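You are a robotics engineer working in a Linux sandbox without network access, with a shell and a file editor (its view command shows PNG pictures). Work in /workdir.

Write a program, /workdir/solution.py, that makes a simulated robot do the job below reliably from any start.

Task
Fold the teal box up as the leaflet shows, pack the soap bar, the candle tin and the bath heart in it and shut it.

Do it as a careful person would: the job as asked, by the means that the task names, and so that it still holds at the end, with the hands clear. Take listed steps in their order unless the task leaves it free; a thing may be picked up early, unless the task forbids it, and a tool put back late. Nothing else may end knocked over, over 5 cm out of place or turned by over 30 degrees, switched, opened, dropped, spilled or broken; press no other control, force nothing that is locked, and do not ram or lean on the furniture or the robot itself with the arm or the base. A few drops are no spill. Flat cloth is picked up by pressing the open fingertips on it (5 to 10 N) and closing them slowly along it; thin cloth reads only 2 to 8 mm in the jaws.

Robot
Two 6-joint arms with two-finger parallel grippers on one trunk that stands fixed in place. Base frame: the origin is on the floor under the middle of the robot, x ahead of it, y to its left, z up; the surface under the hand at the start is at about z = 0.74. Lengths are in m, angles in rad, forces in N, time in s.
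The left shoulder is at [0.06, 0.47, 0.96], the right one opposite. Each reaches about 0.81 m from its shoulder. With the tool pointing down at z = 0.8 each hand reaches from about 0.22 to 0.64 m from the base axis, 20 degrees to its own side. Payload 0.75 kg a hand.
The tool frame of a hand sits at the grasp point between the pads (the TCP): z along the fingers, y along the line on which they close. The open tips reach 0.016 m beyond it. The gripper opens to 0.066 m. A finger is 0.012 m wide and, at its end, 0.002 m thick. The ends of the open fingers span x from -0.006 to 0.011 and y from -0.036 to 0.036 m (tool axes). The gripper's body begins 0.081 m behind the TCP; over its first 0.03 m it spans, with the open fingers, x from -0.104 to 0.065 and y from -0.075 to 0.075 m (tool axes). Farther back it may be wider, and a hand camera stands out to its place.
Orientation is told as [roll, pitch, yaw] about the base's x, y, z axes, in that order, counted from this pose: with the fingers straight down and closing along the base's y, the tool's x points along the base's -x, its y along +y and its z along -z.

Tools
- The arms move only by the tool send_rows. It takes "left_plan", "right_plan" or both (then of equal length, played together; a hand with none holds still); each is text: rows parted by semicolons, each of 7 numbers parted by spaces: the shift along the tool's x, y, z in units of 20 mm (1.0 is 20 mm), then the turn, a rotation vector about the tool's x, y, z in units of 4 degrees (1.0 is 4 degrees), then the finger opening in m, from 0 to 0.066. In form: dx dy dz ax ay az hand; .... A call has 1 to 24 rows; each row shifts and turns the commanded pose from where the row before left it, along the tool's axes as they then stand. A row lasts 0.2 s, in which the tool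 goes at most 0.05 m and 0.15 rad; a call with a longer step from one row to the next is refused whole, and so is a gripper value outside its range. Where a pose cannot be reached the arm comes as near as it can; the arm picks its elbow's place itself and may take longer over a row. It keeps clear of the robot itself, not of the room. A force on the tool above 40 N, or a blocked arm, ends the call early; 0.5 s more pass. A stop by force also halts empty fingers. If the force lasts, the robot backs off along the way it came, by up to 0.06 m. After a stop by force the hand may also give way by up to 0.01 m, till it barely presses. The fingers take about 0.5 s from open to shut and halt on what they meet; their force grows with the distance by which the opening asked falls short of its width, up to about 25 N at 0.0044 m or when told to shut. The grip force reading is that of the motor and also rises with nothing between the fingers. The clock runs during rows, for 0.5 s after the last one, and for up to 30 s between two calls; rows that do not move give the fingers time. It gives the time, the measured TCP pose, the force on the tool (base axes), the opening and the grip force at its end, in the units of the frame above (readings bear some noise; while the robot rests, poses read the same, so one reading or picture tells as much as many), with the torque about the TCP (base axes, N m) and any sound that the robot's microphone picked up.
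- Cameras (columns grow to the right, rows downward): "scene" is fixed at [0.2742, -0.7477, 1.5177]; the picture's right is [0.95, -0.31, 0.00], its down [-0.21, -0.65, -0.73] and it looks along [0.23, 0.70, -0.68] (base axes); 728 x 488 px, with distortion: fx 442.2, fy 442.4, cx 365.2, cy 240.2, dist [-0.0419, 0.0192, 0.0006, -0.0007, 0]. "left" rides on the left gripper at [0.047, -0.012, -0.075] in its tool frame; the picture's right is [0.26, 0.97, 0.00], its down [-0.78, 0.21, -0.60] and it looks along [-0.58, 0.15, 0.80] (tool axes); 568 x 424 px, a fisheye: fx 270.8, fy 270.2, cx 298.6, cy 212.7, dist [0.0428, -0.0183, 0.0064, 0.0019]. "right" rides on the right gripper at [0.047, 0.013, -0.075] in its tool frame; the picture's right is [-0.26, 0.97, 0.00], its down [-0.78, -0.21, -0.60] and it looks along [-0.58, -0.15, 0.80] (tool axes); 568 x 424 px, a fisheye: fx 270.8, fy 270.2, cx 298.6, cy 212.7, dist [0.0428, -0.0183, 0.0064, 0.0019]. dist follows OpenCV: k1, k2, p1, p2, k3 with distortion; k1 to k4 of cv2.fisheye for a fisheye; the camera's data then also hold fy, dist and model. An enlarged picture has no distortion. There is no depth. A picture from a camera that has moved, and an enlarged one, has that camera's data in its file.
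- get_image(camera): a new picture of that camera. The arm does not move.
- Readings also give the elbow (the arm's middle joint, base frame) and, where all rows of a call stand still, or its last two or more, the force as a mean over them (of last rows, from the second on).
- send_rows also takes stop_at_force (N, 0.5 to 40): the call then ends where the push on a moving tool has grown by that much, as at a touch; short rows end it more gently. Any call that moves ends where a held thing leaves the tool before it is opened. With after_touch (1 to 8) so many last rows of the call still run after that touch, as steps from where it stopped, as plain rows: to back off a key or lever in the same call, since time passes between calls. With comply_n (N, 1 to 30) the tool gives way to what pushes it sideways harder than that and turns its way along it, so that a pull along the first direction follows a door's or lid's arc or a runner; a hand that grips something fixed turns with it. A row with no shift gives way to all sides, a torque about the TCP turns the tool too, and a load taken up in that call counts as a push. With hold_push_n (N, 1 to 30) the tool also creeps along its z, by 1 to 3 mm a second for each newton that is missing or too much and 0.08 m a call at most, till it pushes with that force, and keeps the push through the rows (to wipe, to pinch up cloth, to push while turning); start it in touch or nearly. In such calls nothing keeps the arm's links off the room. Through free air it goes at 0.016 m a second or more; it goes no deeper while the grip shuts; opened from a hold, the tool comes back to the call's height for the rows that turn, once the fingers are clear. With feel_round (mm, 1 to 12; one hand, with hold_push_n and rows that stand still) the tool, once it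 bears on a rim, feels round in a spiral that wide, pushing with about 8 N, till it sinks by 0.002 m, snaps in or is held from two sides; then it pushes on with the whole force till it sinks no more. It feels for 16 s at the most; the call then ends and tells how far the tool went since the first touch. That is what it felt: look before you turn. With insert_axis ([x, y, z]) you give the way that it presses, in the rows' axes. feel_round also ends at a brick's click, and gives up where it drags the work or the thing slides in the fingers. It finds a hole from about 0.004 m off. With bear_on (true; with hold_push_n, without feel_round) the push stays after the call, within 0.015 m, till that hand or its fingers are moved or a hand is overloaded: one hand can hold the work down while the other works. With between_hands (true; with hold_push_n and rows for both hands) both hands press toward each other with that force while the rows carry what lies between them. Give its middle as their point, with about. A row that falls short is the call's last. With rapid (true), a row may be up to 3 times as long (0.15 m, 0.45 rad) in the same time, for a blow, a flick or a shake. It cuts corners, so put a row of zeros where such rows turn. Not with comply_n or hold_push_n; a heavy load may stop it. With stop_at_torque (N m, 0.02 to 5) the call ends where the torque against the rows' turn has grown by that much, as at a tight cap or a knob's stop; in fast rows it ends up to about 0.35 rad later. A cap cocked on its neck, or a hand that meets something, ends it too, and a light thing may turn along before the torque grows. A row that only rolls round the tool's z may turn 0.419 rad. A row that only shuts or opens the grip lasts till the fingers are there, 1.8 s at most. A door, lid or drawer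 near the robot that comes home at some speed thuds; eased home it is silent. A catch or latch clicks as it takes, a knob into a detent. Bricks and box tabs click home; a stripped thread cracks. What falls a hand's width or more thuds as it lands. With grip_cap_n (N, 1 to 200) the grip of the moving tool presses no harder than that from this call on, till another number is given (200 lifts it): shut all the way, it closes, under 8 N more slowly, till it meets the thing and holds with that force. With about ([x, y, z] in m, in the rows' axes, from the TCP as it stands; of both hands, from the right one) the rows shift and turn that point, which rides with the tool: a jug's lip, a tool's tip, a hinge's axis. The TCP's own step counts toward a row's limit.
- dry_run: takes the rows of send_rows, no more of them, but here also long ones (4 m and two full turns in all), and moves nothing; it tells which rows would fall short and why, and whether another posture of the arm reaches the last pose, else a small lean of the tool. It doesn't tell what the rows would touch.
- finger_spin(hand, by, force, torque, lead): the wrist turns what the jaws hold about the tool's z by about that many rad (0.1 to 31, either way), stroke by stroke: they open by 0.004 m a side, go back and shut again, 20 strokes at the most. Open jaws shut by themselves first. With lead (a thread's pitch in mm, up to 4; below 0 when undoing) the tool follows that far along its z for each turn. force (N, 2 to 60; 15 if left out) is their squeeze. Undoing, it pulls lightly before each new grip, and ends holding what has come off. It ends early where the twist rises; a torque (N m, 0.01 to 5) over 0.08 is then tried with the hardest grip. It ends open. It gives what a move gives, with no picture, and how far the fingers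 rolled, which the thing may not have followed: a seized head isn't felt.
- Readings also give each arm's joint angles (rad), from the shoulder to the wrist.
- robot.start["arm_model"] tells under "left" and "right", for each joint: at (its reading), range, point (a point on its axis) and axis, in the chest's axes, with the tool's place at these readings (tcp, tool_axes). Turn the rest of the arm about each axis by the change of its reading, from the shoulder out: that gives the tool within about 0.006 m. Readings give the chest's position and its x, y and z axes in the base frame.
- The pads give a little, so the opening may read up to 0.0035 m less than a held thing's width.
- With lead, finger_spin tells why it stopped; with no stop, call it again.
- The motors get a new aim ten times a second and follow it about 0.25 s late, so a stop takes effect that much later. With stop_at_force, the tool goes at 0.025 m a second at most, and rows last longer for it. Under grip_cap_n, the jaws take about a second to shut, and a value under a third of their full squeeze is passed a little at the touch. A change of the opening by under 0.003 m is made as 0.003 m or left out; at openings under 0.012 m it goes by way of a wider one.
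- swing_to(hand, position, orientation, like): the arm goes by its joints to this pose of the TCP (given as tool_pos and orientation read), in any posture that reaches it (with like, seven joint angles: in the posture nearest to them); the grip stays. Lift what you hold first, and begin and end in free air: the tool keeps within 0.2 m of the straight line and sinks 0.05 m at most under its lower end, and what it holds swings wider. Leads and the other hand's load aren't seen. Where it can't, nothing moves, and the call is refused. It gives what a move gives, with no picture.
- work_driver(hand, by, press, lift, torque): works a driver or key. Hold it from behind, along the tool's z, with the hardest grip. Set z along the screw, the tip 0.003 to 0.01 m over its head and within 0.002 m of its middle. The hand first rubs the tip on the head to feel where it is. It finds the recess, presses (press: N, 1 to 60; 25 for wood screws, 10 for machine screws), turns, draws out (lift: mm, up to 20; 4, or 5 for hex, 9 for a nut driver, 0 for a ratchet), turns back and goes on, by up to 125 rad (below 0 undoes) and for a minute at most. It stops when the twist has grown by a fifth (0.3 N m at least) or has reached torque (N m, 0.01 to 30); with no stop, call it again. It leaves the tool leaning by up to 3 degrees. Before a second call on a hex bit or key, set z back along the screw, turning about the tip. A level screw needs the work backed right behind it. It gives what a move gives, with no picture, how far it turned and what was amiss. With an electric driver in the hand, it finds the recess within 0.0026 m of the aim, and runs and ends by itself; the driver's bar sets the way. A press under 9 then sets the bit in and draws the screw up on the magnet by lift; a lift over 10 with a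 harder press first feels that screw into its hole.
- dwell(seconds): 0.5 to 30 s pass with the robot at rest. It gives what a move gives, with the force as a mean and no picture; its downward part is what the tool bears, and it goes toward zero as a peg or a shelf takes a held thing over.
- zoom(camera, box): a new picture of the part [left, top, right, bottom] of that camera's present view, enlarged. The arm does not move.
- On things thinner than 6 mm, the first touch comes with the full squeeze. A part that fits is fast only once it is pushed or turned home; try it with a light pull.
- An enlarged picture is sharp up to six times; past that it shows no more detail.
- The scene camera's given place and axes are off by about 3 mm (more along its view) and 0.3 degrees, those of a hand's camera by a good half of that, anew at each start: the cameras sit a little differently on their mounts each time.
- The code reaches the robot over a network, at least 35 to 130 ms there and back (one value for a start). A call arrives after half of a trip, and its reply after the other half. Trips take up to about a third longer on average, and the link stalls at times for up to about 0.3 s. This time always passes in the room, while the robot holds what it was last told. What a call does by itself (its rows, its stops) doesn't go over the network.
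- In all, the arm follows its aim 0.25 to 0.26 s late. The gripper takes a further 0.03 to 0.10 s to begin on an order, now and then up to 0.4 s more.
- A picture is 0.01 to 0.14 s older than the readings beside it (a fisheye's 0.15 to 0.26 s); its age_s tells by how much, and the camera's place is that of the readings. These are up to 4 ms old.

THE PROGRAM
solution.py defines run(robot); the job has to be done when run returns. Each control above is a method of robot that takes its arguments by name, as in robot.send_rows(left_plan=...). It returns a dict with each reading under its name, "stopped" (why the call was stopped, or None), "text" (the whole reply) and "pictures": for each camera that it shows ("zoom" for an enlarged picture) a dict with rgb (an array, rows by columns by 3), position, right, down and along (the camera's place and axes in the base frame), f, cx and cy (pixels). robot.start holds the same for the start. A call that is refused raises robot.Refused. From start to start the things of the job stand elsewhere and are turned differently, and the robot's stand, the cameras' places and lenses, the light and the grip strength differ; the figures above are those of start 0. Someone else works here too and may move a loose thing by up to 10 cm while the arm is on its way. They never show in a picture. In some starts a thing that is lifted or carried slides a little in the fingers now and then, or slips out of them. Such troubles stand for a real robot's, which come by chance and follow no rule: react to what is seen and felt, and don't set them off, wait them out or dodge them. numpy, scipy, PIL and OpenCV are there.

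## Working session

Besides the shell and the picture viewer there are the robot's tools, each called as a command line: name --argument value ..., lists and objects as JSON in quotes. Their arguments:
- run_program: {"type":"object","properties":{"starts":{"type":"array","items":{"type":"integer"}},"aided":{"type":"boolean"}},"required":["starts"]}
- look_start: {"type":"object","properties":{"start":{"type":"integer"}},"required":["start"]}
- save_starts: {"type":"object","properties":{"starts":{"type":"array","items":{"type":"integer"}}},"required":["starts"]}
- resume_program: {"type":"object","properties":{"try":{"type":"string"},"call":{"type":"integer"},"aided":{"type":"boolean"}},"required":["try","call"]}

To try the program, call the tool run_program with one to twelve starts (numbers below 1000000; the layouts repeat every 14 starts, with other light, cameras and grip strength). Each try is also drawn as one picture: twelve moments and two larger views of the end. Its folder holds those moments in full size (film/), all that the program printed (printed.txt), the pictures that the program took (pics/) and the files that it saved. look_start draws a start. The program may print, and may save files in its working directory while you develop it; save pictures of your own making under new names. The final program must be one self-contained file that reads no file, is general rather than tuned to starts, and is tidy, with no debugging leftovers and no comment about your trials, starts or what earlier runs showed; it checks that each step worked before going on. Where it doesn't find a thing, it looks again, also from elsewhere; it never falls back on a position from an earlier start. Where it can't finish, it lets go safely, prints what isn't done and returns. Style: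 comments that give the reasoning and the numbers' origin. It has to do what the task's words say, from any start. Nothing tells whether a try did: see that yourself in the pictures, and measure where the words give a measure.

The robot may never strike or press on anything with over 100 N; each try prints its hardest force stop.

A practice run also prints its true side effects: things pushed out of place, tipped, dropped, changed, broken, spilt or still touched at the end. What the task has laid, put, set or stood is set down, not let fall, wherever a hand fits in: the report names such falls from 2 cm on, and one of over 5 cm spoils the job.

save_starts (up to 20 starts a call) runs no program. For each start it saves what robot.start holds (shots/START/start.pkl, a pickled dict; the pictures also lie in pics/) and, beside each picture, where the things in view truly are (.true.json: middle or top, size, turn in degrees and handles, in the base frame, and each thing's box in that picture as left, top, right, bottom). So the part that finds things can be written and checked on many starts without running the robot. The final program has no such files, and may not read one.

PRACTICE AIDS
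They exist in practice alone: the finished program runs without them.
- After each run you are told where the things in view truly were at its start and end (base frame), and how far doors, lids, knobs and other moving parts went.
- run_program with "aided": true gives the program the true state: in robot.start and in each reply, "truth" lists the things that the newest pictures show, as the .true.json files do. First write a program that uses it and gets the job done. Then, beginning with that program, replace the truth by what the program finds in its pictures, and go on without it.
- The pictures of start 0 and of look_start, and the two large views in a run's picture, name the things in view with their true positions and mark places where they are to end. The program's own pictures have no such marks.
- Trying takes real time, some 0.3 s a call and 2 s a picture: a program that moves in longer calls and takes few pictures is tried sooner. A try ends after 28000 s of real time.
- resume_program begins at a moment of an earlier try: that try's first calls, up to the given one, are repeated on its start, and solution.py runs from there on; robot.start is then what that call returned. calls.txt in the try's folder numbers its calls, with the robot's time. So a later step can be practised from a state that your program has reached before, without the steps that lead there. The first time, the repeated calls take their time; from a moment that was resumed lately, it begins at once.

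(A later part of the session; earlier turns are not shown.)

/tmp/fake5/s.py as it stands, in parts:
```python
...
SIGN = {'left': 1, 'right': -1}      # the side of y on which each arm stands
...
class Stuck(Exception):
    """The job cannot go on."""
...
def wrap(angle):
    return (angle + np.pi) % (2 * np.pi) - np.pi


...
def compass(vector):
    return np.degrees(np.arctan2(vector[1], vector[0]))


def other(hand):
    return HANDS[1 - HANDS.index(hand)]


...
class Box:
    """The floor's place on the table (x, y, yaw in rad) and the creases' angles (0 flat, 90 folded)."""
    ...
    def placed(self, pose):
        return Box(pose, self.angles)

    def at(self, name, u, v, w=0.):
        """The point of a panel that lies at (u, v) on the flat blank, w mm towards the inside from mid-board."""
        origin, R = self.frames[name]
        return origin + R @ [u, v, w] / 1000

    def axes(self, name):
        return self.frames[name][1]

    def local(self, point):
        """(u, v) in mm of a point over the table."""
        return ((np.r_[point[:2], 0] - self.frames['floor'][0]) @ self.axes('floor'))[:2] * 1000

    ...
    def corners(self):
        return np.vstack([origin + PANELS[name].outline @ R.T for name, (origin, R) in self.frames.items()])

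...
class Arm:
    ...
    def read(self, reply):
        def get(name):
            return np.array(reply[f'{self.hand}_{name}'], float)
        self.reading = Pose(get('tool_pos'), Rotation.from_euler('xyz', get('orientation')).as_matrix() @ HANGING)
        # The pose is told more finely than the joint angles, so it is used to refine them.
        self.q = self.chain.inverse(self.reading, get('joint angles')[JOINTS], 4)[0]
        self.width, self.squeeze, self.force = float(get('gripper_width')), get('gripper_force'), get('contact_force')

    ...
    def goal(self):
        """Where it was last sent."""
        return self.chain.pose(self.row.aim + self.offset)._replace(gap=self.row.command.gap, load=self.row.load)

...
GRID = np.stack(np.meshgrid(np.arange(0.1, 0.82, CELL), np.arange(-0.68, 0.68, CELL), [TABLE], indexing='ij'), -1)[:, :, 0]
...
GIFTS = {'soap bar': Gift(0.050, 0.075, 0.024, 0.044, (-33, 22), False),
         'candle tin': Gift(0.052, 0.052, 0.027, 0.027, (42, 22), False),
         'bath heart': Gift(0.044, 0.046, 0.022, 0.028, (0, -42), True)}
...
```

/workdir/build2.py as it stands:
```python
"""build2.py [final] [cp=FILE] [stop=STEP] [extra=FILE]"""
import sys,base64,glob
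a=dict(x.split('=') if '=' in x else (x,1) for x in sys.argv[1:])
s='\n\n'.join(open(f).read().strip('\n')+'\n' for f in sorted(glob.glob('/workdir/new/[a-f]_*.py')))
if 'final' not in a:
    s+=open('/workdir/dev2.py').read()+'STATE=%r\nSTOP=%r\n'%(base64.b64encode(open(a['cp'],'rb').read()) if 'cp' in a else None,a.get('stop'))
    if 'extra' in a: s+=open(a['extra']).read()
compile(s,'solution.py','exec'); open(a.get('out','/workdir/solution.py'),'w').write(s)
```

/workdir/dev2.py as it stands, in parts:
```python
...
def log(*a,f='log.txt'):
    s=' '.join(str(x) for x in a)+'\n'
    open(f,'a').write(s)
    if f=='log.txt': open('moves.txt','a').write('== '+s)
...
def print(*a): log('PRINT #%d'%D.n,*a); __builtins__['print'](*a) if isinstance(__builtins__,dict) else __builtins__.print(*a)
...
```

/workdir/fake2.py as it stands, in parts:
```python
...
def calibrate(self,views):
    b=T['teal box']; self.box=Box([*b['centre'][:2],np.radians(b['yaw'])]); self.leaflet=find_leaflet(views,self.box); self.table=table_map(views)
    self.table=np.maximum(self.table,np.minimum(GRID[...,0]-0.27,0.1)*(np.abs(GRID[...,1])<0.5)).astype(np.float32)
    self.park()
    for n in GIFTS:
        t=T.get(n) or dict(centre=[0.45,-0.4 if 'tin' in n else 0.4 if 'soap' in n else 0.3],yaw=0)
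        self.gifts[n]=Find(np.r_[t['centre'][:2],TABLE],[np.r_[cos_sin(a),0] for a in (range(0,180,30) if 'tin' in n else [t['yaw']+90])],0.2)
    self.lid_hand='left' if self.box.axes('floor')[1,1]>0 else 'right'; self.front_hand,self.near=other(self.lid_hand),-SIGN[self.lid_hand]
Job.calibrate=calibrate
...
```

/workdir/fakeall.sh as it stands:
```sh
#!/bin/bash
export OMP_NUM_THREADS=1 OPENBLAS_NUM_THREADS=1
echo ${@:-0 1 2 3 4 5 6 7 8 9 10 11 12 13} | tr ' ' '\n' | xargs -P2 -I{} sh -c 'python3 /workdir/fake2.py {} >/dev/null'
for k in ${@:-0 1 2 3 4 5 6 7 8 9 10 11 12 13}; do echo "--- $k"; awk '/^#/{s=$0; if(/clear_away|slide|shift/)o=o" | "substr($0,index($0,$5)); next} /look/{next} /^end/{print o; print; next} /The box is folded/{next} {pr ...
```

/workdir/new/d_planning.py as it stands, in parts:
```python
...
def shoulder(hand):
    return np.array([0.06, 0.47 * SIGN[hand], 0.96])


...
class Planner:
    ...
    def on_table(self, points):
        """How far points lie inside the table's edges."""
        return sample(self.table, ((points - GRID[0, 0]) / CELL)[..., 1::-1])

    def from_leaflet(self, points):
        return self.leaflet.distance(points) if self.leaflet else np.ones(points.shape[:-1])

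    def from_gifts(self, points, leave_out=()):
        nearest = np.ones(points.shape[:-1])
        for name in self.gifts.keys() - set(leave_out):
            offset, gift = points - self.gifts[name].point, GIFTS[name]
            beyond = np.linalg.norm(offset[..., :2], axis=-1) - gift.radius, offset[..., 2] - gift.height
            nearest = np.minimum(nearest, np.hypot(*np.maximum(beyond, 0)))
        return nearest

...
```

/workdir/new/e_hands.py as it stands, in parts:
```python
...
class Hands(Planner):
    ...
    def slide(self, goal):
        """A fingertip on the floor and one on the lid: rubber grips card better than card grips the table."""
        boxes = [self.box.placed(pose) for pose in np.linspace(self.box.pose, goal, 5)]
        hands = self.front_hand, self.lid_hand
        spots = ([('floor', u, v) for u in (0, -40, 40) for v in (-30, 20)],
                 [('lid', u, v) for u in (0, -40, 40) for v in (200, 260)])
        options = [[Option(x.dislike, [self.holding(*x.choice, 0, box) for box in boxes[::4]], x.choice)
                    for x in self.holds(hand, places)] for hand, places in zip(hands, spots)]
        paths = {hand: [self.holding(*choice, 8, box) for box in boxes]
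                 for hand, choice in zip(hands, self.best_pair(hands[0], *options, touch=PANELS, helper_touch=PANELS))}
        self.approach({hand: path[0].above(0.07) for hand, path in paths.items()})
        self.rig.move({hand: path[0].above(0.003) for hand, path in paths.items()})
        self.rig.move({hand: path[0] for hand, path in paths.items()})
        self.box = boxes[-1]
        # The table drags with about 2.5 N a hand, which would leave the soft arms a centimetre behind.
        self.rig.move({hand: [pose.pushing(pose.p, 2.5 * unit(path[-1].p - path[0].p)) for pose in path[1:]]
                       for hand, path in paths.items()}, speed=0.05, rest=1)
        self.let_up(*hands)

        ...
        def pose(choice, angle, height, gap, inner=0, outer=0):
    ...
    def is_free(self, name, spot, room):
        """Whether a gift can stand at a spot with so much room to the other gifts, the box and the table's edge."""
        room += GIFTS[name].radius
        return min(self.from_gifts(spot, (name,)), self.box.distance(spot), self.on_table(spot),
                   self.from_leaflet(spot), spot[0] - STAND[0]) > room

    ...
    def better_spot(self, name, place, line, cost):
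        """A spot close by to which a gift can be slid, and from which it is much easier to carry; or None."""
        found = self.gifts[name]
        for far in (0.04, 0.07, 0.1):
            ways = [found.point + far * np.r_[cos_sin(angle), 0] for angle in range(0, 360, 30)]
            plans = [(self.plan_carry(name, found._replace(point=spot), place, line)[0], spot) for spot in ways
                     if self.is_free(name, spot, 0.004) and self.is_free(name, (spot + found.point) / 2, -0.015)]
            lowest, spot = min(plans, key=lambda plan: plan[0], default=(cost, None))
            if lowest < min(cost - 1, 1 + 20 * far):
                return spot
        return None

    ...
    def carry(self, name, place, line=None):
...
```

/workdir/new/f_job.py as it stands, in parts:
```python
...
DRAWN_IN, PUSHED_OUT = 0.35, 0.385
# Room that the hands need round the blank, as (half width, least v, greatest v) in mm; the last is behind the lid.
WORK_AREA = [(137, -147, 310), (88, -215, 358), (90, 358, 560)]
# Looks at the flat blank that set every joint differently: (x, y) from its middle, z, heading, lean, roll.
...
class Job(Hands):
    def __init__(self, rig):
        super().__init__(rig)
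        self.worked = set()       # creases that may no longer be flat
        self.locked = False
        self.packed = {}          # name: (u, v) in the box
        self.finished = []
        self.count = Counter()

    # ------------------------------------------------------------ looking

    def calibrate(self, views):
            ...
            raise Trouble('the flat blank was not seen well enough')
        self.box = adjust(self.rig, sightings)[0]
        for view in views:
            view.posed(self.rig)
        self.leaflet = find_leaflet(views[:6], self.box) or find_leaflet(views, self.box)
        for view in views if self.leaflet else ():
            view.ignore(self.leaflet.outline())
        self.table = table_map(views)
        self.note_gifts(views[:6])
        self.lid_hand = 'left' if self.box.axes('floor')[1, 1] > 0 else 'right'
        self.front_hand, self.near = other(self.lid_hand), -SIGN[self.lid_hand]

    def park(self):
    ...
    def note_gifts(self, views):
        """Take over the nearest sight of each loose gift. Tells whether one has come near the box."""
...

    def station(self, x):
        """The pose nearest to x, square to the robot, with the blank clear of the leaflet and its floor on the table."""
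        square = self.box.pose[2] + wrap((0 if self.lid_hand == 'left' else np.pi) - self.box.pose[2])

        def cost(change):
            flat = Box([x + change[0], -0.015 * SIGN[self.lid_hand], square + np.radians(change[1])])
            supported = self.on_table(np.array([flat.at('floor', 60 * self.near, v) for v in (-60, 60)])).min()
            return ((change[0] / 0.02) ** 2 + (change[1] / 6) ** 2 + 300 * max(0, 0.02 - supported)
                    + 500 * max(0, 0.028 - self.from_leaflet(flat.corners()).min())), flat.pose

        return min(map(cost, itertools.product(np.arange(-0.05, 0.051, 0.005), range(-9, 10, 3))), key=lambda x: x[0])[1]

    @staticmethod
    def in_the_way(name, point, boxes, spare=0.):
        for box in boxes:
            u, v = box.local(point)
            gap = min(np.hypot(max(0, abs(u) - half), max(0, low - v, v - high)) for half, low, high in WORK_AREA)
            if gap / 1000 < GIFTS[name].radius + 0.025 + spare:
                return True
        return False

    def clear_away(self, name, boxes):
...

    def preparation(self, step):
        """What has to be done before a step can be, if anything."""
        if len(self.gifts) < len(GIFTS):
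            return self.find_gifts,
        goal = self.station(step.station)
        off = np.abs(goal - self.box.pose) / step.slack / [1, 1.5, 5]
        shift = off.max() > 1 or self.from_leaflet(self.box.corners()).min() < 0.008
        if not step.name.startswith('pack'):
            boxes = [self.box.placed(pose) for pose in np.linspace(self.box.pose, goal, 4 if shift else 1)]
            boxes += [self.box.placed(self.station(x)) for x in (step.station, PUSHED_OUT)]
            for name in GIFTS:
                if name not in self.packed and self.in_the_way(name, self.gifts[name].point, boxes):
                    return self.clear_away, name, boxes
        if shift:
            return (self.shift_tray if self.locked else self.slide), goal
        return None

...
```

```bash
cd /workdir && python3 - <<'EOF'
p='new/f_job.py'; s=open(p).read()
a=s.index("    @staticmethod\n    def in_the_way"); b=s.index("    def preparation(")
s=s[:a]+'''    def in_the_way(self, name, point, boxes, spare=0.):
        """Whether a gift lies where the blank or the hands need room, with the box at these places and at its last."""
        last = self.box.placed(self.station(PUSHED_OUT))
        for box, (half, low, high) in [*itertools.product([*boxes, last], WORK_AREA), (last, BEHIND_LID)]:
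            u, v = box.local(point)
            if np.hypot(max(0, abs(u) - half), max(0, low - v, v - high)) / 1000 < GIFTS[name].radius + 0.025 + spare:
                return True
        return False

    def clear_away(self, name, boxes):
        """Set a gift down at the nearest free spot that an upright hand reaches."""
        found = self.gifts[name]
        base = shoulder('left' if found.point[1] > 0 else 'right')
        spots = sorted((spot for spot in GRID[::8, ::8].reshape(-1, 3) if 0.22 < np.linalg.norm((spot - base)[:2]) < 0.56),
                       key=lambda spot: np.linalg.norm(spot - found.point))
        for room in (0.04, 0.025, 0.015):
            for spot in spots:
                if self.is_free(name, spot, room) and not self.in_the_way(name, spot, boxes, room / 2):
                    return self.carry(name, spot)
        raise Stuck(f'there is no free spot for the {name}')

'''+s[b:]
s=s.replace("""# Room that the hands need round the blank, as (half width, least v, greatest v) in mm; the last is behind the lid.
WORK_AREA = [(137, -147, 310), (88, -215, 358), (90, 358, 560)]""","""# Room for the blank and the fingers round it, and for a hand behind the lid: (half width, least v, greatest v) in mm.
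WORK_AREA, BEHIND_LID = [(137, -147, 310), (88, -215, 358)], (80, 358, 480)""")
s=s.replace("""            boxes += [self.box.placed(self.station(x)) for x in (step.station, PUSHED_OUT)]
""","""            boxes.append(self.box.placed(goal))
""")
s=s.replace("""    def station(self, x):
        \"\"\"The pose nearest to x, square to the robot, with the blank clear of the leaflet and its floor on the table.\"\"\"
        square = self.box.pose[2] + wrap((0 if self.lid_hand == 'left' else np.pi) - self.box.pose[2])

        def cost(change):
            flat = Box([x + change[0], -0.015 * SIGN[self.lid_hand], square + np.radians(change[1])])
            supported = self.on_table(np.array([flat.at('floor', 60 * self.near, v) for v in (-60, 60)])).min()
            return ((change[0] / 0.02) ** 2 + (change[1] / 6) ** 2 + 300 * max(0, 0.02 - supported)
                    + 500 * max(0, 0.028 - self.from_leaflet(flat.corners()).min())), flat.pose

        return min(map(cost, itertools.product(np.arange(-0.05, 0.051, 0.005), range(-9, 10, 3))), key=lambda x: x[0])[1]
""","""    def choose_station(self, x):
        \"\"\"The pose nearest to x, square to the robot, with the blank clear of the leaflet and its floor on the table.\"\"\"
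        square = self.box.pose[2] + wrap((0 if self.lid_hand == 'left' else np.pi) - self.box.pose[2])
        # Once the box is pushed out, its far side wall is up.
        shape = Box([0, 0, 0], {'side' + 'RL'[self.near > 0]: 90 * (x == PUSHED_OUT)})

        def cost(change):
            box = shape.placed([x + change[0], change[1] - 0.015 * SIGN[self.lid_hand], square + np.radians(change[2])])
            supported = self.on_table(np.array([box.at('floor', 60 * self.near, v) for v in (-60, 60)])).min()
            return (np.square(np.divide(change, (0.015, 0.03, 6))).sum() + 300 * max(0, 0.02 - supported)
                    + 500 * max(0, 0.024 - self.from_leaflet(box.corners()).min())), box.pose

        changes = itertools.product(np.arange(-0.05, 0.051, 0.005), (-0.02, 0, 0.02), range(-9, 10, 3))
        return min(map(cost, changes), key=lambda x: x[0])[1]
""")
s=s.replace("self.station(PUSHED_OUT)","self.stations[PUSHED_OUT]").replace("self.station(step.station)","self.stations[step.station]")
s=s.replace("""        self.note_gifts(views[:6])
        self.lid_hand = 'left' if self.box.axes('floor')[1, 1] > 0 else 'right'
        self.front_hand, self.near = other(self.lid_hand), -SIGN[self.lid_hand]
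""","""        self.assign_hands()
        self.note_gifts(views[:6])

    def assign_hands(self):
        self.lid_hand = 'left' if self.box.axes('floor')[1, 1] > 0 else 'right'
        self.front_hand, self.near = other(self.lid_hand), -SIGN[self.lid_hand]
        self.stations = {x: self.choose_station(x) for x in (DRAWN_IN, PUSHED_OUT)}
""")
s=s.replace("""        off = np.abs(goal - self.box.pose) / step.slack""","""        goal[2] = self.box.pose[2] + wrap(goal[2] - self.box.pose[2])
        off = np.abs(goal - self.box.pose) / step.slack""")
s=s.replace("        self.count = Counter()\n","        self.count = Counter()\n        self.stations = {}\n")
open(p,'w').write(s)
p='fake2.py'; s=open(p).read()
s=s.replace("self.lid_hand='left' if self.box.axes('floor')[1,1]>0 else 'right'; self.front_hand,self.near=other(self.lid_hand),-SIGN[self.lid_hand]","self.assign_hands(); log('   leaflet',self.leaflet.foot[:2]*1000,round(compass(self.leaflet.axes[:,0])-90))")
open(p,'w').write(s)
EOF
./fakeall.sh | grep -v "pry.*box_at"
```

```text
--- 0
#0  calibrate >   leaflet [681.7  99.9] 3
 | clear_away bath heart | slide [350.  15. 180.] | slide [385.  15. 180.]
end #289 628 s {}
--- 1
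#0  calibrate >Traceback (most recent call last):
#0  calibrate >  File "s.py", line 2183, in run
#0  calibrate >    else: _run(robot)
#0  calibrate >          ~~~~^^^^^^^
#0  calibrate >  File "s.py", line 2032, in run
#0  calibrate >    job.work()
#0  calibrate >    ~~~~~~~~^^
#0  calibrate >  File "s.py", line 2012, in work
#0  calibrate >    self.attempt(self.calibrate, views)
#0  calibrate >    ~~~~~~~~~~~~^^^^^^^^^^^^^^^^^^^^^^^
#0  calibrate >  File "s.py", line 2061, in <lambda>
#0  calibrate >    old=getattr(cls,name); setattr(cls,name,lambda *a,**k: f(old,*a,**k)); return f
#0  calibrate >                                                           ~^^^^^^^^^^^^
#0  calibrate >  File "s.py", line 2160, in _
#0  calibrate >    c=time.process_time(); old(self,action,*a)
#0  calibrate >                           ~~~^^^^^^^^^^^^^^^^
#0  calibrate >  File "s.py", line 2001, in attempt
#0  calibrate >    action(*arguments)
#0  calibrate >    ~~~~~~^^^^^^^^^^^^
#0  calibrate >  File "/workdir/fake2.py", line 51, in calibrate
#0  calibrate >    self.assign_hands(); log('   leaflet',self.leaflet.foot[:2]*1000,round(compass(self.leaflet.axes[:,0])-90))
#0  calibrate >                                          ^^^^^^^^^^^^^^^^^
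#0  calibrate >AttributeError: 'NoneType' object has no attribute 'foot'
#0  calibrate >

end #1 5 s {}
--- 2
#0  calibrate >   leaflet [ 645.6 -111.7] 3
 | clear_away soap bar | clear_away candle tin | slide [350.  15. 180.] | slide [385.  15. 180.]
end #302 648 s {('fold the sideL', 'preparing'): 3}
--- 3
#0  calibrate >   leaflet [604.4 -31.9] -4
 | clear_away bath heart | slide [350. -15.   0.] | slide [385. -15.   0.]
end #292 649 s {}
--- 4
#0  calibrate >   leaflet [596.9 -63.2] 9
 | clear_away soap bar | slide [350.  15. 180.] | slide [385.  15. 180.]
end #288 636 s {}
--- 5
#0  calibrate >   leaflet [524.4  15.8] 8
#1 fold the sideL clear_away soap bar >   plan carry:1650 l stand=-0.30
#1 fold the sideL clear_away soap bar >   drag soap bar [232. 289.] [318.6 339. ]
#23 fold the sideL slide [345.  15. 180.] >   plan slide:1216 r stand=-0.55
#57 fold the sideR slide [385.  15. 180.] >Traceback (most recent call last):
#57 fold the sideR slide [385.  15. 180.] >  File "s.py", line 2183, in run
#57 fold the sideR slide [385.  15. 180.] >    else: _run(robot)
#57 fold the sideR slide [385.  15. 180.] >          ~~~~^^^^^^^
#57 fold the sideR slide [385.  15. 180.] >  File "s.py", line 2032, in run
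#57 fold the sideR slide [385.  15. 180.] >    job.work()
#57 fold the sideR slide [385.  15. 180.] >    ~~~~~~~~^^
#57 fold the sideR slide [385.  15. 180.] >  File "s.py", line 2016, in work
#57 fold the sideR slide [385.  15. 180.] >    self.carry_on()
#57 fold the sideR slide [385.  15. 180.] >    ~~~~~~~~~~~~~^^
#57 fold the sideR slide [385.  15. 180.] >  File "s.py", line 2025, in carry_on
#57 fold the sideR slide [385.  15. 180.] >    self.attempt(*(first or [step.action]))
#57 fold the sideR slide [385.  15. 180.] >    ~~~~~~~~~~~~^^^^^^^^^^^^^^^^^^^^^^^^^^^
#57 fold the sideR slide [385.  15. 180.] >  File "s.py", line 2061, in <lambda>
#57 fold the sideR slide [385.  15. 180.] >    old=getattr(cls,name); setattr(cls,name,lambda *a,**k: f(old,*a,**k)); return f
#57 fold the sideR slide [385.  15. 180.] >                                                           ~^^^^^^^^^^^^
#57 fold the sideR slide [385.  15. 180.] >  File "s.py", line 2160, in _
#57 fold the sideR slide [385.  15. 180.] >    c=time.process_time(); old(self,action,*a)
#57 fold the sideR slide [385.  15. 180.] >                           ~~~^^^^^^^^^^^^^^^^
#57 fold the sideR slide [385.  15. 180.] >  File "s.py", line 2001, in attempt
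#57 fold the sideR slide [385.  15. 180.] >    action(*arguments)
#57 fold the sideR slide [385.  15. 180.] >    ~~~~~~^^^^^^^^^^^^
#57 fold the sideR slide [385.  15. 180.] >  File "s.py", line 1222, in slide
#57 fold the sideR slide [385.  15. 180.] >    self.rig.move({hand: [pose.pushing(pose.p, 2.5 * unit(path[-1].p - path[0].p)) for pose in path[1:]]
#57 fold the sideR slide [385.  15. 180.] >    ~~~~~~~~~~~~~^^^^^^^^^^^^^^^^^^^^^^^^^^^^^^^^^^^^^^^^^^^^^^^^^^^^^^^^^^^^^^^^^^^^^^^^^^^^^^^^^^^^^^^
#57 fold the sideR slide [385.  15. 180.] >                   for hand, path in paths.items()}, speed=0.05, rest=1)
#57 fold the sideR slide [385.  15. 180.] >                   ^^^^^^^^^^^^^^^^^^^^^^^^^^^^^^^^^^^^^^^^^^^^^^^^^^^^^
#57 fold the sideR slide [385.  15. 180.] >  File "s.py", line 2061, in <lambda>
#57 fold the sideR slide [385.  15. 180.] >    old=getattr(cls,name); setattr(cls,name,lambda *a,**k: f(old,*a,**k)); return f
#57 fold the sideR slide [385.  15. 180.] >                                                           ~^^^^^^^^^^^^
#57 fold the sideR slide [385.  15. 180.] >  File "s.py", line 2083, in _
#57 fold the sideR slide [385.  15. 180.] >    try: old(self,paths,*a,**k)
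#57 fold the sideR slide [385.  15. 180.] >         ~~~^^^^^^^^^^^^^^^^^^^
#57 fold the sideR slide [385.  15. 180.] >  File "s.py", line 409, in move
#57 fold the sideR slide [385.  15. 180.] >    todo = self.send(arms, todo, cap, carrying)
#57 fold the sideR slide [385.  15. 180.] >  File "s.py", line 421, in send
#57 fold the sideR slide [385.  15. 180.] >    count = pieces_needed([(a.command, b.command) for a, b in zip(last, rows)], 0.048, 0.145)
#57 fold the sideR slide [385.  15. 180.] >  File "s.py", line 364, in pieces_needed
#57 fold the sideR slide [385.  15. 180.] >    sizes = [max(np.r_[np.divide(a.apart(b), (metres, radians)), np.linalg.norm(b.load[:3] - a.load[:3]) / 6])
#57 fold the sideR slide [385.  15. 180.] >                                 ~~~~~~~^^^
#57 fold the sideR slide [385.  15. 180.] >  File "s.py", line 100, in apart
#57 fold the sideR slide [385.  15. 180.] >    return np.linalg.norm(goal.p - self.p), np.linalg.norm(turn_of(self.R.T @ goal.R))
#57 fold the sideR slide [385.  15. 180.] >                                                           ~~~~~~~^^^^^^^^^^^^^^^^^^^
#57 fold the sideR slide [385.  15. 180.] >  File "s.py", line 48, in turn_of
#57 fold the sideR slide [385.  15. 180.] >    return Rotation.from_matrix(matrix).as_rotvec()
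#57 fold the sideR slide [385.  15. 180.] >           ~~~~~~~~~~~~~~~~~~~~^^^^^^^^
#57 fold the sideR slide [385.  15. 180.] >  File "scipy/spatial/transform/_rotation.pyx", line 1159, in scipy.spatial.transform._rotation.Rotation.from_matrix
#57 fold the sideR slide [385.  15. 180.] >    u, s, vh = gufunc(a, signature=signature)
#57 fold the sideR slide [385.  15. 180.] >               ~~~~~~^^^^^^^^^^^^^^^^^^^^^^^^
#57 fold the sideR slide [385.  15. 180.] >    raise LinAlgError("SVD did not converge")
#57 fold the sideR slide [385.  15. 180.] >numpy.linalg.LinAlgError: SVD did not converge
#57 fold the sideR slide [385.  15. 180.] >
 | clear_away soap bar | clear_away candle tin | slide [345.  15. 180.] | slide [385.  15. 180.] | slide [385.  15. 180.]
end #60 129 s {('fold the sideL', 'preparing'): 3}
--- 6
#0  calibrate >   leaflet [574.8 -55.5] -12
#235 pack the soap bar  >   plan carry:1650 l stand=-0.15
#235 pack the soap bar  >   plan carry:1659 l stand=-0.15
 | clear_away candle tin | clear_away bath heart | slide [350.  15. 180.] | slide [385.  15. 177.]
end #302 651 s {('fold the sideL', 'preparing'): 3}
--- 7
#0  calibrate >   leaflet [661.5 -74.6] 1
 | clear_away candle tin | slide [350.  15. 180.] | slide [385.  15. 180.]
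end #291 641 s {}
--- 8
#0  calibrate >   leaflet [662.9 144. ] -1
#1 fold the sideL clear_away soap bar >   plan carry:1650 l stretched_arm=-0.58 shoulder=-1.45
#1 fold the sideL clear_away soap bar >PRINT #1 Backing off: the left hand cannot reach its goal.
#3 fold the sideL clear_away soap bar >   plan carry:1650 l stretched_arm=-0.58 shoulder=-1.45
#3 fold the sideL clear_away soap bar >PRINT #3 Backing off: the left hand cannot reach its goal.
#5 fold the sideL clear_away soap bar >   plan carry:1650 l stretched_arm=-0.58 shoulder=-1.45
#5 fold the sideL clear_away soap bar >PRINT #5 Backing off: the left hand cannot reach its goal.
#7 fold the sideL clear_away soap bar >   plan carry:1650 l stretched_arm=-0.58 shoulder=-1.45
#7 fold the sideL clear_away soap bar >PRINT #7 Backing off: the left hand cannot reach its goal.
#9 fold the sideL clear_away soap bar >   plan carry:1650 l stretched_arm=-0.58 shoulder=-1.45
#9 fold the sideL clear_away soap bar >PRINT #9 Backing off: the left hand cannot reach its goal.
#11 fold the sideL clear_away soap bar >   plan carry:1650 l stretched_arm=-0.58 shoulder=-1.45
#11 fold the sideL clear_away soap bar >PRINT #11 Backing off: the left hand cannot reach its goal.
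#13 fold the sideL clear_away soap bar >   plan carry:1650 l stretched_arm=-0.58 shoulder=-1.45
#13 fold the sideL clear_away soap bar >PRINT #13 Backing off: the left hand cannot reach its goal.
#15 fold the sideL clear_away soap bar >   plan carry:1650 l stretched_arm=-0.58 shoulder=-1.45
#15 fold the sideL clear_away soap bar >PRINT #15 Backing off: the left hand cannot reach its goal.
#17 fold the sideL clear_away soap bar >   plan carry:1650 l stretched_arm=-0.58 shoulder=-1.45
#17 fold the sideL clear_away soap bar >PRINT #17 Backing off: the left hand cannot reach its goal.
#19 fold the sideL clear_away soap bar >   plan carry:1650 l stretched_arm=-0.58 shoulder=-1.45
#19 fold the sideL clear_away soap bar >PRINT #19 Backing off: the left hand cannot reach its goal.
#19 fold the sideL clear_away soap bar >PRINT #21 Giving up: could not fold the sideL.
#19 fold the sideL clear_away soap bar >PRINT #23 Not done: fold the sideL, fold the sideR, fold the back earL, fold the back earR, fold the front earL, fold the front earR, roll the front wall, fold 
 | clear_away soap bar | clear_away soap bar | clear_away soap bar | clear_away soap bar | clear_away soap bar | clear_away soap bar | clear_away soap bar | clear_away soap bar | clear_away soap bar |
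end #23 25 s {('fold the sideL', 'preparing'): 11}
--- 9
#0  calibrate >   leaflet [678.6  20. ] 4
 | clear_away bath heart | slide [350.  15. 180.] | slide [385.  15. 180.]
end #284 623 s {}
--- 10
#0  calibrate >   leaflet [700.6 -31.4] -11
#269 pack the bath heart  >   plan carry:1650 l stretched_arm=0.00 shoulder=-0.69 gifts=0.19 box=0.14
#269 pack the bath heart  >   drag bath heart [655. 305.] [620.4 325. ]
 | clear_away soap bar | clear_away candle tin | slide [350.  15. 180.] | slide [385.  15. 180.]
end #311 675 s {('fold the sideL', 'preparing'): 3}
--- 11
#0  calibrate >   leaflet [625.4  87.6] 5
 | clear_away soap bar | clear_away bath heart | slide [350. -15.  -0.] | slide [385. -15.  -0.]
end #301 657 s {('fold the sideR', 'preparing'): 3}
--- 12
#0  calibrate >   leaflet [ 660.  -344.3] 12
 | clear_away candle tin | clear_away bath heart | slide [350.  15. 180.] | slide [385.  15. 180.]
end #304 660 s {('fold the sideL', 'preparing'): 3}
--- 13
#0  calibrate >   leaflet [581.3  18.8] -4
 | clear_away soap bar | slide [350.  15. 180.] | slide [385.  15. 180.]
end #287 630 s {}s.py:52: RuntimeWarning: invalid value encountered in divide
  return vector / np.linalg.norm(vector)
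numpy/linalg/_linalg.py:2431: RuntimeWarning: invalid value encountered in det
  r = _umath_linalg.det(a, signature=signature)
```

```bash
cd /workdir && python3 - <<'EOF'
p='new/f_job.py'; s=open(p).read()
s=s.replace("""        # Once the box is pushed out, its far side wall is up.
        shape = Box([0, 0, 0], {'side' + 'RL'[self.near > 0]: 90 * (x == PUSHED_OUT)})
""","""        # When the box is pushed out, its far side wall is up, with the ears splayed outward.
        far = 'RL'[self.near > 0]
        shape = Box([0, 0, 0], {'side' + far: 90, 'front ear' + far: -40, 'back ear' + far: -40} if x > DRAWN_IN else {})
""")
s=s.replace("""        off = np.abs(goal - self.box.pose) / step.slack / [1, 1.5, 5]
        shift = off.max() > 1 or self.from_leaflet(self.box.corners()).min() < 0.008
""","""        slack = np.clip(self.from_leaflet(self.box.placed(goal).corners()).min() - 0.01, 0.014, step.slack)
        shift = (np.abs(goal - self.box.pose) > [slack, 1.5 * step.slack, 5 * step.slack]).any()
""")
open(p,'w').write(s)
p='new/e_hands.py'; s=open(p).read()
s=s.replace("""                     if self.is_free(name, spot, 0.004) and self.is_free(name, (spot + found.point) / 2, -0.015)]""","""                     if self.is_free(name, spot, half - GIFTS[name].radius)
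                     and self.from_gifts((spot + found.point) / 2, (name,)) > half]""").replace("""        found = self.gifts[name]
        for far in""","""        found, half = self.gifts[name], GIFTS[name].width / 2
        for far in""")
open(p,'w').write(s)
p='fake2.py'; s=open(p).read()
s=s.replace("log('   leaflet',self.leaflet.foot[:2]*1000,round(compass(self.leaflet.axes[:,0])-90))","")
open(p,'w').write(s)
EOF
sed -i 's#/The box is folded/{next}#/The box is folded|pry.*box_at_fingers=-0.17/{next}#; s#| cut -c1-200; done#| cut -c1-200 | head -12; done#' fakeall.sh; ./fakeall.sh 5 6 8 1; python3 build2.py
```

```text
--- 5
#1 fold the sideL clear_away soap bar >   plan carry:1651 l stand=-0.30
#1 fold the sideL clear_away soap bar >   drag soap bar [232. 289.] [302. 289.]
#36 fold the sideL slide [345.  15. 180.] >   plan slide:1216 r stand=-0.55
#150 roll the front wall fold_front >FAST left [308.   89.4 792.3] [  2.8  -0.1  -2.  -29.7  -3.1  31.3]
#150 roll the front wall fold_front >FAST left [305.   92.  781.4] [  2.7   1.5  -2.4 -36.    1.7  37.4]
 | clear_away soap bar | clear_away soap bar | clear_away candle tin | slide [345.  15. 180.] | slide [370.  15. 186.]
end #310 677 s {('fold the sideL', 'preparing'): 4}
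--- 6
#235 pack the soap bar  >   plan carry:1651 l stand=-0.15
#235 pack the soap bar  >   drag soap bar [234. 406.] [304. 406.]
 | clear_away candle tin | clear_away bath heart | slide [350.  15. 180.] | slide [385.  15. 177.]
end #308 663 s {('fold the sideL', 'preparing'): 3}
--- 8
#1 fold the sideL clear_away soap bar >   plan carry:1651 l stretched_arm=-0.58 shoulder=-1.45
#1 fold the sideL clear_away soap bar >   drag soap bar [572. 120.] [572. 190.]
 | clear_away soap bar | clear_away soap bar | clear_away candle tin | clear_away bath heart | slide [350.  15. 180.] | slide [385.  15. 180.]
end #323 693 s {('fold the sideL', 'preparing'): 5}
--- 1
 | clear_away candle tin | clear_away bath heart | slide [ 350.   15. -180.] | slide [ 385.   15. -180.]
end #306 667 s {('fold the sideL', 'preparing'): 3}
```

```bash
cd /workdir && python3 - <<'EOF'
p='new/e_hands.py'; s=open(p).read()
s=s.replace("""                 [('lid', u, v) for u in (0, -40, 40) for v in (200, 260)])""","""                 [('lid', u, v) for u in (0, -40, 40) for v in (200, 260)] + [('back', -65 * self.near, 120)])""")
open(p,'w').write(s)
EOF
./fakeall.sh 5 | head -5; python3 build2.py
```

```text
--- 5
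#1 fold the sideL clear_away soap bar >   plan carry:1651 l stand=-0.30
#1 fold the sideL clear_away soap bar >   drag soap bar [232. 289.] [302. 289.]
#152 roll the front wall fold_front >FAST left [308.   89.4 792.3] [  2.8  -0.1  -2.  -29.7  -3.1  31.3]
#152 roll the front wall fold_front >FAST left [305.   92.  781.4] [  2.7   1.5  -2.4 -36.    1.7  37.4]
```

run_program --starts '[4,3,8]' --aided true

```text
start 4: the program ran to its end; ended at 1105 s after 582 calls; force stops 0; side effects: none; picture: runs/052_start4/film.png
truly, at the start (base frame, m): teal box middle [0.368, -0.004, 0.741], turned 178.0 degrees; soap bar middle [0.3, 0.245, 0.752], turned 112.0 degrees; teal box inside top [0.368, -0.006, 0.743], turned 178.0 degrees; candle tin middle [0.528, -0.404, 0.753], turned 135.0 degrees; bath heart middle [0.546, 0.358, 0.751], turned 119.0 degrees; teal box back wall middle [0.364, -0.121, 0.741], turned to -0.0 degrees (shut 90.0, open 0.0); teal box right back ear middle [0.252, -0.117, 0.741], turned to 0.0 degrees (shut 90.0, open 0.0); teal box right side middle [0.256, 0.0, 0.741], turned to 0.0 degrees (shut 90.0, open 0.0); teal box left back ear middle [0.476, -0.124, 0.741], turned to 0.0 degrees (shut 90.0, open 0.0); teal box lid middle [0.361, -0.233, 0.741], turned to 0.0 degrees (shut 90.0, open 0.0); teal box left side middle [0.48, -0.008, 0.741], turned to 0.0 degrees (shut 90.0, open 0.0); teal box right lid wing middle [0.259, -0.233, 0.741], turned to 0.0 degrees (shut 90.0, open 0.0); teal box inner wall middle [0.374, 0.171, 0.741], turned to 0.0 degrees (shut 90.0, open 0.0); teal box wall top middle [0.373, 0.142, 0.741], turned to -0.0 degrees (shut 90.0, open 0.0); teal box right front ear middle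 [0.26, 0.117, 0.741], turned to -0.0 degrees (shut 90.0, open 0.0); teal box front wall middle [0.372, 0.113, 0.741], turned to -0.0 degrees (shut 90.0, open 0.0)
truly, at the end (base frame, m): teal box middle [0.363, 0.055, 0.741], turned 179.0 degrees; soap bar middle [0.396, 0.032, 0.755], turned -1.0 degrees; teal box inside top [0.363, 0.054, 0.743], turned 179.0 degrees; candle tin middle [0.539, -0.404, 0.753], turned 137.0 degrees; bath heart middle [0.546, 0.358, 0.751], turned 119.0 degrees; teal box wall top middle [0.365, 0.144, 0.792], turned to 94.0 degrees (shut 90.0, open 0.0); teal box lid flap middle [0.358, -0.187, 0.919], turned to 64.5 degrees (shut 90.0, open 0.0); teal box front wall middle [0.365, 0.147, 0.767], turned to 89.5 degrees (shut 90.0, open 0.0); teal box inner wall middle [0.365, 0.14, 0.767], turned to 85.2 degrees (shut 90.0, open 0.0); teal box right side middle [0.276, 0.057, 0.767], turned to 89.7 degrees (shut 90.0, open 0.0); teal box left side middle [0.449, 0.053, 0.767], turned to 90.0 degrees (shut 90.0, open 0.0); teal box lid middle [0.359, -0.136, 0.837], turned to 7.2 degrees (shut 90.0, open 0.0); teal box left lid wing middle [0.441, -0.125, 0.853], turned to 90.3 degrees (shut 90.0, open 0.0); teal box right lid wing middle [0.277, -0.122, 0.853], turned to 89.3 degrees (shut 90.0, open 0.0); teal box right back ear middle [0.303, -0.031, 0.767], turned to 92.4 degrees (shut 90.0, open 0.0); teal box left back ear middle [0.419, -0.035, 0.767], turned to 88.8 degrees (shut 90.0, open 0.0)
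truly, parts that move: teal box back wall turns from 90 (shut) to 0 (open) degrees: -0 at the start, -0.7 to 90.5 on the way, 39.2 at the end; teal box right back ear turns from 90 (shut) to 0 (open) degrees: 0 at the start, -68.1 to 172 on the way, 92.4 at the end; teal box right side turns from 90 (shut) to 0 (open) degrees: 0 at the start, 0 to 157.7 on the way, 89.7 at the end; teal box left back ear turns from 90 (shut) to 0 (open) degrees: 0 at the start, -75.8 to 168.7 on the way, 88.8 at the end; teal box lid turns from 90 (shut) to 0 (open) degrees: 0 at the start, -1.5 to 20.9 on the way, 7.2 at the end; teal box left side turns from 90 (shut) to 0 (open) degrees: 0 at the start, 0 to 160.1 on the way, 90 at the end; teal box right lid wing turns from 90 (shut) to 0 (open) degrees: 0 at the start, 0 to 172 on the way, 89.3 at the end; teal box inner wall turns from 90 (shut) to 0 (open) degrees: 0 at the start, 0 to 109.4 on the way, 85.2 at the end
Backing off: the box is not where it was.
Backing off: the box is not where it was.
Backing off: the box is not where it was.
Backing off: the box is not where it was.
Backing off: the box is not where it was.
Backing off: the box is not where it was.
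Backing off: the box is not where it was.
Giving up: could not pack the candle tin.
Not done: pack the candle tin, pack the bath heart, shut the lid

start 3: the program ran to its end; ended at 1011 s after 536 calls; force stops 0; side effects: none; picture: runs/052_start3/film.png
truly, at the start (base frame, m): teal box middle [0.386, -0.167, 0.741], turned 14.0 degrees; soap bar middle [0.598, 0.287, 0.752], turned -10.0 degrees; teal box inside top [0.385, -0.165, 0.743], turned 14.0 degrees; candle tin middle [0.446, -0.468, 0.753], turned 71.0 degrees; bath heart middle [0.282, 0.26, 0.751], turned 35.0 degrees; teal box lid flap middle [0.302, 0.159, 0.741], turned to 0.0 degrees (shut 90.0, open 0.0); teal box lid middle [0.329, 0.055, 0.741], turned to 0.0 degrees (shut 90.0, open 0.0); teal box right lid wing middle [0.427, 0.084, 0.741], turned to 0.0 degrees (shut 90.0, open 0.0); teal box left side middle [0.277, -0.195, 0.741], turned to 0.0 degrees (shut 90.0, open 0.0); teal box front wall middle [0.415, -0.281, 0.741], turned to -0.0 degrees (shut 90.0, open 0.0); teal box left front ear middle [0.306, -0.309, 0.741], turned to -0.0 degrees (shut 90.0, open 0.0); teal box wall top middle [0.422, -0.309, 0.741], turned to -0.0 degrees (shut 90.0, open 0.0); teal box left lid wing middle [0.229, 0.033, 0.741], turned to 0.0 degrees (shut 90.0, open 0.0); teal box inner wall middle [0.429, -0.336, 0.741], turned to 0.0 degrees (shut 90.0, open 0.0); teal box back wall middle [0.357, -0.053, 0.741], turned to -0.0 degrees (shut 90.0, open 0.0); teal box right side middle [0.494, -0.139, 0.741], turned to 0.0 degrees (shut 90.0, open 0.0)
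truly, at the end (base frame, m): teal box middle [0.365, -0.048, 0.741], turned 0.0 degrees; soap bar middle [0.399, -0.025, 0.755], turned -1.0 degrees; teal box inside top [0.365, -0.046, 0.743], turned 0.0 degrees; candle tin middle [0.445, -0.475, 0.753], turned 75.0 degrees; bath heart middle [0.548, 0.387, 0.751], turned 33.0 degrees; teal box wall top middle [0.366, -0.136, 0.792], turned to 94.1 degrees (shut 90.0, open 0.0); teal box lid flap middle [0.364, 0.199, 0.914], turned to 68.9 degrees (shut 90.0, open 0.0); teal box front wall middle [0.366, -0.14, 0.767], turned to 89.5 degrees (shut 90.0, open 0.0); teal box inner wall middle [0.366, -0.133, 0.767], turned to 85.1 degrees (shut 90.0, open 0.0); teal box left side middle [0.279, -0.048, 0.767], turned to 90.0 degrees (shut 90.0, open 0.0); teal box right side middle [0.452, -0.048, 0.767], turned to 90.2 degrees (shut 90.0, open 0.0); teal box lid middle [0.365, 0.146, 0.834], turned to 6.8 degrees (shut 90.0, open 0.0); teal box left lid wing middle [0.283, 0.134, 0.85], turned to 90.3 degrees (shut 90.0, open 0.0); teal box right lid wing middle [0.446, 0.134, 0.85], turned to 90.7 degrees (shut 90.0, open 0.0); teal box left back ear middle [0.307, 0.039, 0.767], turned to 92.6 degrees (shut 90.0, open 0.0); teal box right back ear middle [0.423, 0.04, 0.767], turned to 91.3 degrees (shut 90.0, open 0.0)
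truly, parts that move: teal box lid flap turns from 90 (shut) to 0 (open) degrees: 0 at the start, 0 to 133.9 on the way, 68.9 at the end; teal box lid turns from 90 (shut) to 0 (open) degrees: 0 at the start, -0.1 to 20.8 on the way, 6.8 at the end; teal box right lid wing turns from 90 (shut) to 0 (open) degrees: 0 at the start, 0 to 172 on the way, 90.7 at the end; teal box left side turns from 90 (shut) to 0 (open) degrees: 0 at the start, 0 to 159.1 on the way, 90 at the end; teal box front wall turns from 90 (shut) to 0 (open) degrees: -0 at the start, -0.1 to 90.6 on the way, 89.5 at the end; teal box left front ear turns from 90 (shut) to 0 (open) degrees: -0 at the start, -72.8 to 172 on the way, 89.6 at the end; teal box wall top turns from 90 (shut) to 0 (open) degrees: -0 at the start, -0 to 97.3 on the way, 94.1 at the end; teal box left lid wing turns from 90 (shut) to 0 (open) degrees: 0 at the start, 0 to 172 on the way, 90.3 at the end
Backing off: the box is not where it was.
Backing off: the box is not where it was.
Backing off: the box is not where it was.
Backing off: the box is not where it was.
Backing off: the box is not where it was.
Backing off: the box is not where it was.
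Backing off: the box is not where it was.
Giving up: could not pack the candle tin.
Not done: pack the candle tin, pack the bath heart, shut the lid

start 8: the program ran to its end; ended at 1135 s after 612 calls; force stops 0; side effects: none; picture: runs/052_start8/film.png
truly, at the start (base frame, m): teal box middle [0.389, 0.11, 0.741], turned 174.0 degrees; soap bar middle [0.572, 0.12, 0.752], turned -113.0 degrees; teal box inside top [0.389, 0.108, 0.743], turned 174.0 degrees; candle tin middle [0.564, -0.203, 0.753], turned 83.0 degrees; bath heart middle [0.403, 0.371, 0.751], turned -23.0 degrees; teal box front wall middle [0.402, 0.227, 0.741], turned to -0.0 degrees (shut 90.0, open 0.0); teal box wall top middle [0.405, 0.255, 0.741], turned to -0.0 degrees (shut 90.0, open 0.0); teal box right front ear middle [0.29, 0.239, 0.741], turned to -0.0 degrees (shut 90.0, open 0.0); teal box inner wall middle [0.408, 0.284, 0.741], turned to 0.0 degrees (shut 90.0, open 0.0); teal box right side middle [0.278, 0.122, 0.741], turned to 0.0 degrees (shut 90.0, open 0.0); teal box right back ear middle [0.265, 0.006, 0.741], turned to 0.0 degrees (shut 90.0, open 0.0); teal box right lid wing middle [0.263, -0.111, 0.741], turned to 0.0 degrees (shut 90.0, open 0.0); teal box back wall middle [0.377, -0.007, 0.741], turned to -0.0 degrees (shut 90.0, open 0.0); teal box left front ear middle [0.513, 0.215, 0.741], turned to -0.0 degrees (shut 90.0, open 0.0); teal box lid middle [0.365, -0.118, 0.741], turned to 0.0 degrees (shut 90.0, open 0.0); teal box left side middle [0.501, 0.098, 0.741], turned to 0.0 degrees (shut 90.0, open 0.0)
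truly, at the end (base frame, m): teal box middle [0.369, 0.051, 0.741], turned 176.0 degrees; soap bar middle [0.403, 0.031, 0.755], turned 177.0 degrees; teal box inside top [0.369, 0.05, 0.743], turned 176.0 degrees; candle tin middle [0.613, -0.287, 0.753], turned 75.0 degrees; bath heart middle [0.398, 0.397, 0.751], turned -23.0 degrees; teal box wall top middle [0.375, 0.14, 0.792], turned to 94.6 degrees (shut 90.0, open 0.0); teal box lid flap middle [0.352, -0.212, 0.899], turned to 65.2 degrees (shut 90.0, open 0.0); teal box front wall middle [0.375, 0.143, 0.767], turned to 89.5 degrees (shut 90.0, open 0.0); teal box inner wall middle [0.375, 0.136, 0.767], turned to 84.6 degrees (shut 90.0, open 0.0); teal box right side middle [0.283, 0.057, 0.767], turned to 90.2 degrees (shut 90.0, open 0.0); teal box left side middle [0.455, 0.046, 0.767], turned to 91.4 degrees (shut 90.0, open 0.0); teal box lid middle [0.356, -0.15, 0.824], turned to 6.8 degrees (shut 90.0, open 0.0); teal box left lid wing middle [0.439, -0.145, 0.841], turned to 89.6 degrees (shut 90.0, open 0.0); teal box right lid wing middle [0.275, -0.135, 0.841], turned to 89.2 degrees (shut 90.0, open 0.0); teal box right back ear middle [0.306, -0.032, 0.767], turned to 91.4 degrees (shut 90.0, open 0.0); teal box left back ear middle [0.421, -0.041, 0.766], turned to 88.6 degrees (shut 90.0, open 0.0)
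truly, parts that move: teal box front wall turns from 90 (shut) to 0 (open) degrees: -0 at the start, -0.1 to 90.6 on the way, 89.5 at the end; teal box wall top turns from 90 (shut) to 0 (open) degrees: -0 at the start, -0 to 97.2 on the way, 94.6 at the end; teal box right front ear turns from 90 (shut) to 0 (open) degrees: -0 at the start, -67.8 to 172 on the way, 89.6 at the end; teal box inner wall turns from 90 (shut) to 0 (open) degrees: 0 at the start, 0 to 109.2 on the way, 84.6 at the end; teal box right side turns from 90 (shut) to 0 (open) degrees: 0 at the start, 0 to 157.7 on the way, 90.2 at the end; teal box right back ear turns from 90 (shut) to 0 (open) degrees: 0 at the start, -67.8 to 172 on the way, 91.4 at the end; teal box right lid wing turns from 90 (shut) to 0 (open) degrees: 0 at the start, 0 to 172 on the way, 89.2 at the end; teal box back wall turns from 90 (shut) to 0 (open) degrees: -0 at the start, -0.1 to 46.2 on the way, 32.4 at the end
Backing off: the box is not where it was.
Backing off: the box is not where it was.
Backing off: the box is not where it was.
Backing off: the box is not where it was.
Backing off: the box is not where it was.
Backing off: the box is not where it was.
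Backing off: the box is not where it was.
Backing off: the box is not where it was.
Giving up: could not pack the candle tin.
Not done: pack the candle tin, pack the bath heart, shut the lid
```

```bash
cd /workdir; cat > S <<'EOF'
#!/usr/bin/env python3
"""S run_dir [from_call] : one line per operation"""
import sys,re,glob
for d in sorted(glob.glob('/workdir/runs/%s*'%sys.argv[1])):
    lo=int(sys.argv[2]) if len(sys.argv)>2 else 0; hi=int(sys.argv[3]) if len(sys.argv)>3 else 9999; out=[]; n=0
    print('---',d[14:])
    for l in open(d+'/log.txt').read().split('\n'):
        if l.startswith('#'): n=int(l[1:].split()[0]); out.append([n,re.sub('fold the | the|clear_away|fold_','',l).strip()])
        elif out: out[-1][1]+=' ¦ '+re.sub(r'look #\d+ \d+s |w0.00\d|PRINT |Backing off: |\(the readings.*','',l.strip()).replace('  ',' ')
    for n,l in out:
        if lo<=n<=hi: print(l[:420])
EOF
chmod +x S; ./S 052_start4 | cut -c1-250 | head -42
```

```text
--- 052_start4
#0 ¦ leaflet (array([598.1, -39.7]), np.float64(7.0)) ¦ (364,-5,178.2) e(-4,-1,0.1) soap(299,242)e3 candle(525,-406)e3 bath(539,353)e9
#26 sideL  soap bar ¦ (366,-6,178.1) e(-2,-2,-0.0) candle(526,-405)e3 bath(541,352)e8 soap(307,327)e3
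#43 sideL slide [350.  15. 180.] ¦ (355,14,180.3) e(-3,-1,0.0)
#53 sideL ¦ (354,14,179.5) e(-3,-1,-0.5) sL 2
#65 sideL ¦ (347,12,178.5) e(-3,-1,-0.4) sL 19
#77 sideL ¦ (346,15,178.5) e(-3,-2,-0.1) sL 94/93 feL -42/-41 beL -41/-41
#94 sideR slide [385.  15. 180.] ¦ (382,20,180.0) e(-4,-1,0.1)
#104 sideR ¦ (384,20,179.9) e(-3,-2,-0.1) sR 13
#116 sideR ¦ (383,25,180.7) e(-2,-1,-0.1) sR 93/92 feR -37/-35 beR -40/-35
#133 back earL ¦ (376,24,181.7) e(-3,-1,-0.0) beL 90
#148 back earR ¦ (379,23,181.1) e(-3,-1,-0.2) beR 92
#163 front earL ¦ (367,20,181.5) e(-2,-1,-0.0) feL 88/88
#178 front earR ¦ (374,17,181.4) e(-2,-3,-0.3) feR 94/92
#193 roll front wall front ¦ (376,14,181.3) e(-3,-2,-0.1) top 9/1 inner 10/19
#206 roll front wall front ¦ #209 wrongness 0.020 approach:1186 ¦ (374,13,180.3) e(-4,-4,0.1) front 93/90 top 75/74 inner 95/105
#241 wingR ¦ (378,17,179.8) e(-2,-2,-0.2) top 87/75 inner 93/104 wR 14/17
#255 wingR ¦ (372,26,181.1) e(-2,-1,-0.2) top 87/75 inner 93/104 wR 90/89
#268 wingL ¦ (368,27,180.0) e(-2,-2,-0.4) top 87/75 inner 93/104 wL 17/18
#280 wingL ¦ (370,31,178.0) e(-3,-2,-0.1) top 87/75 inner 93/104 wL 90/90
#293 flap ¦ (372,34,178.4) e(-2,-2,-0.1) top 87/75 inner 93/104 flap 19/18
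#305 flap  soap bar ¦ (372,32,178.3) e(-2,-4,-0.2) top 87/75 inner 93/104 candle(526,-405)e3 bath(542,351)e8 soap(308,341)e3
#322 flap ¦ (366,45,178.1) e(-3,-1,0.0) top 87/75 inner 93/104 flap 65/64
#333 raise back wall back ¦ (363,49,178.3) e(-2,-2,0.0) top 87/75 inner 93/104 back 6/12 lid 5/-2
#347 raise back wall back ¦ (361,53,178.7) e(-3,-0,0.3) top 87/75 inner 93/104 back 7/14 lid 8/-1
#361 raise back wall back ¦ (362,52,178.6) e(-1,-3,-0.2) inner 93/85 back 40 lid 8/7 flap 67/64
#373 pack soap bar ¦ (361,53,178.9) e(-2,-2,0.1) inner 93/85 candle(526,-404)e2 bath(536,355)e10 soap(395,28)e4
#391 pack candle tin ¦ #404 wrongness 0.124 set_down:1694 ¦ #412 the box is not where it was. ¦ (361,52,178.6) e(-2,-2,-0.2) inner 93/85
#418 pack candle tin ¦ #431 wrongness 0.114 set_down:1694 ¦ #439 the box is not where it was. ¦ (360,52,178.6) e(-3,-2,-0.2) inner 93/85
#445 pack candle tin ¦ #458 wrongness 0.119 set_down:1694 ¦ #466 the box is not where it was. ¦ (360,52,178.5) e(-3,-2,-0.3) inner 93/85
#472 pack candle tin ¦ #485 wrongness 0.123 set_down:1694 ¦ #493 the box is not where it was. ¦ (361,52,178.5) e(-2,-1,-0.2) inner 93/85
#499 pack candle tin ¦ #512 wrongness 0.117 set_down:1694 ¦ #520 the box is not where it was. ¦ (361,51,178.4) e(-2,-1,-0.2) inner 93/85
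#526 pack candle tin ¦ #539 wrongness 0.119 set_down:1694 ¦ #547 the box is not where it was. ¦ (361,52,178.6) e(-2,-1,-0.1) inner 93/85
#553 pack candle tin ¦ #566 wrongness 0.112 set_down:1694 ¦ #574 the box is not where it was. ¦ (361,52,178.6) e(-2,-1,-0.1) inner 93/85 ¦ #580 Giving up: could not pack the candle tin. ¦ #582 Not done: pack the candle tin, pack the bath heart, shut 
```

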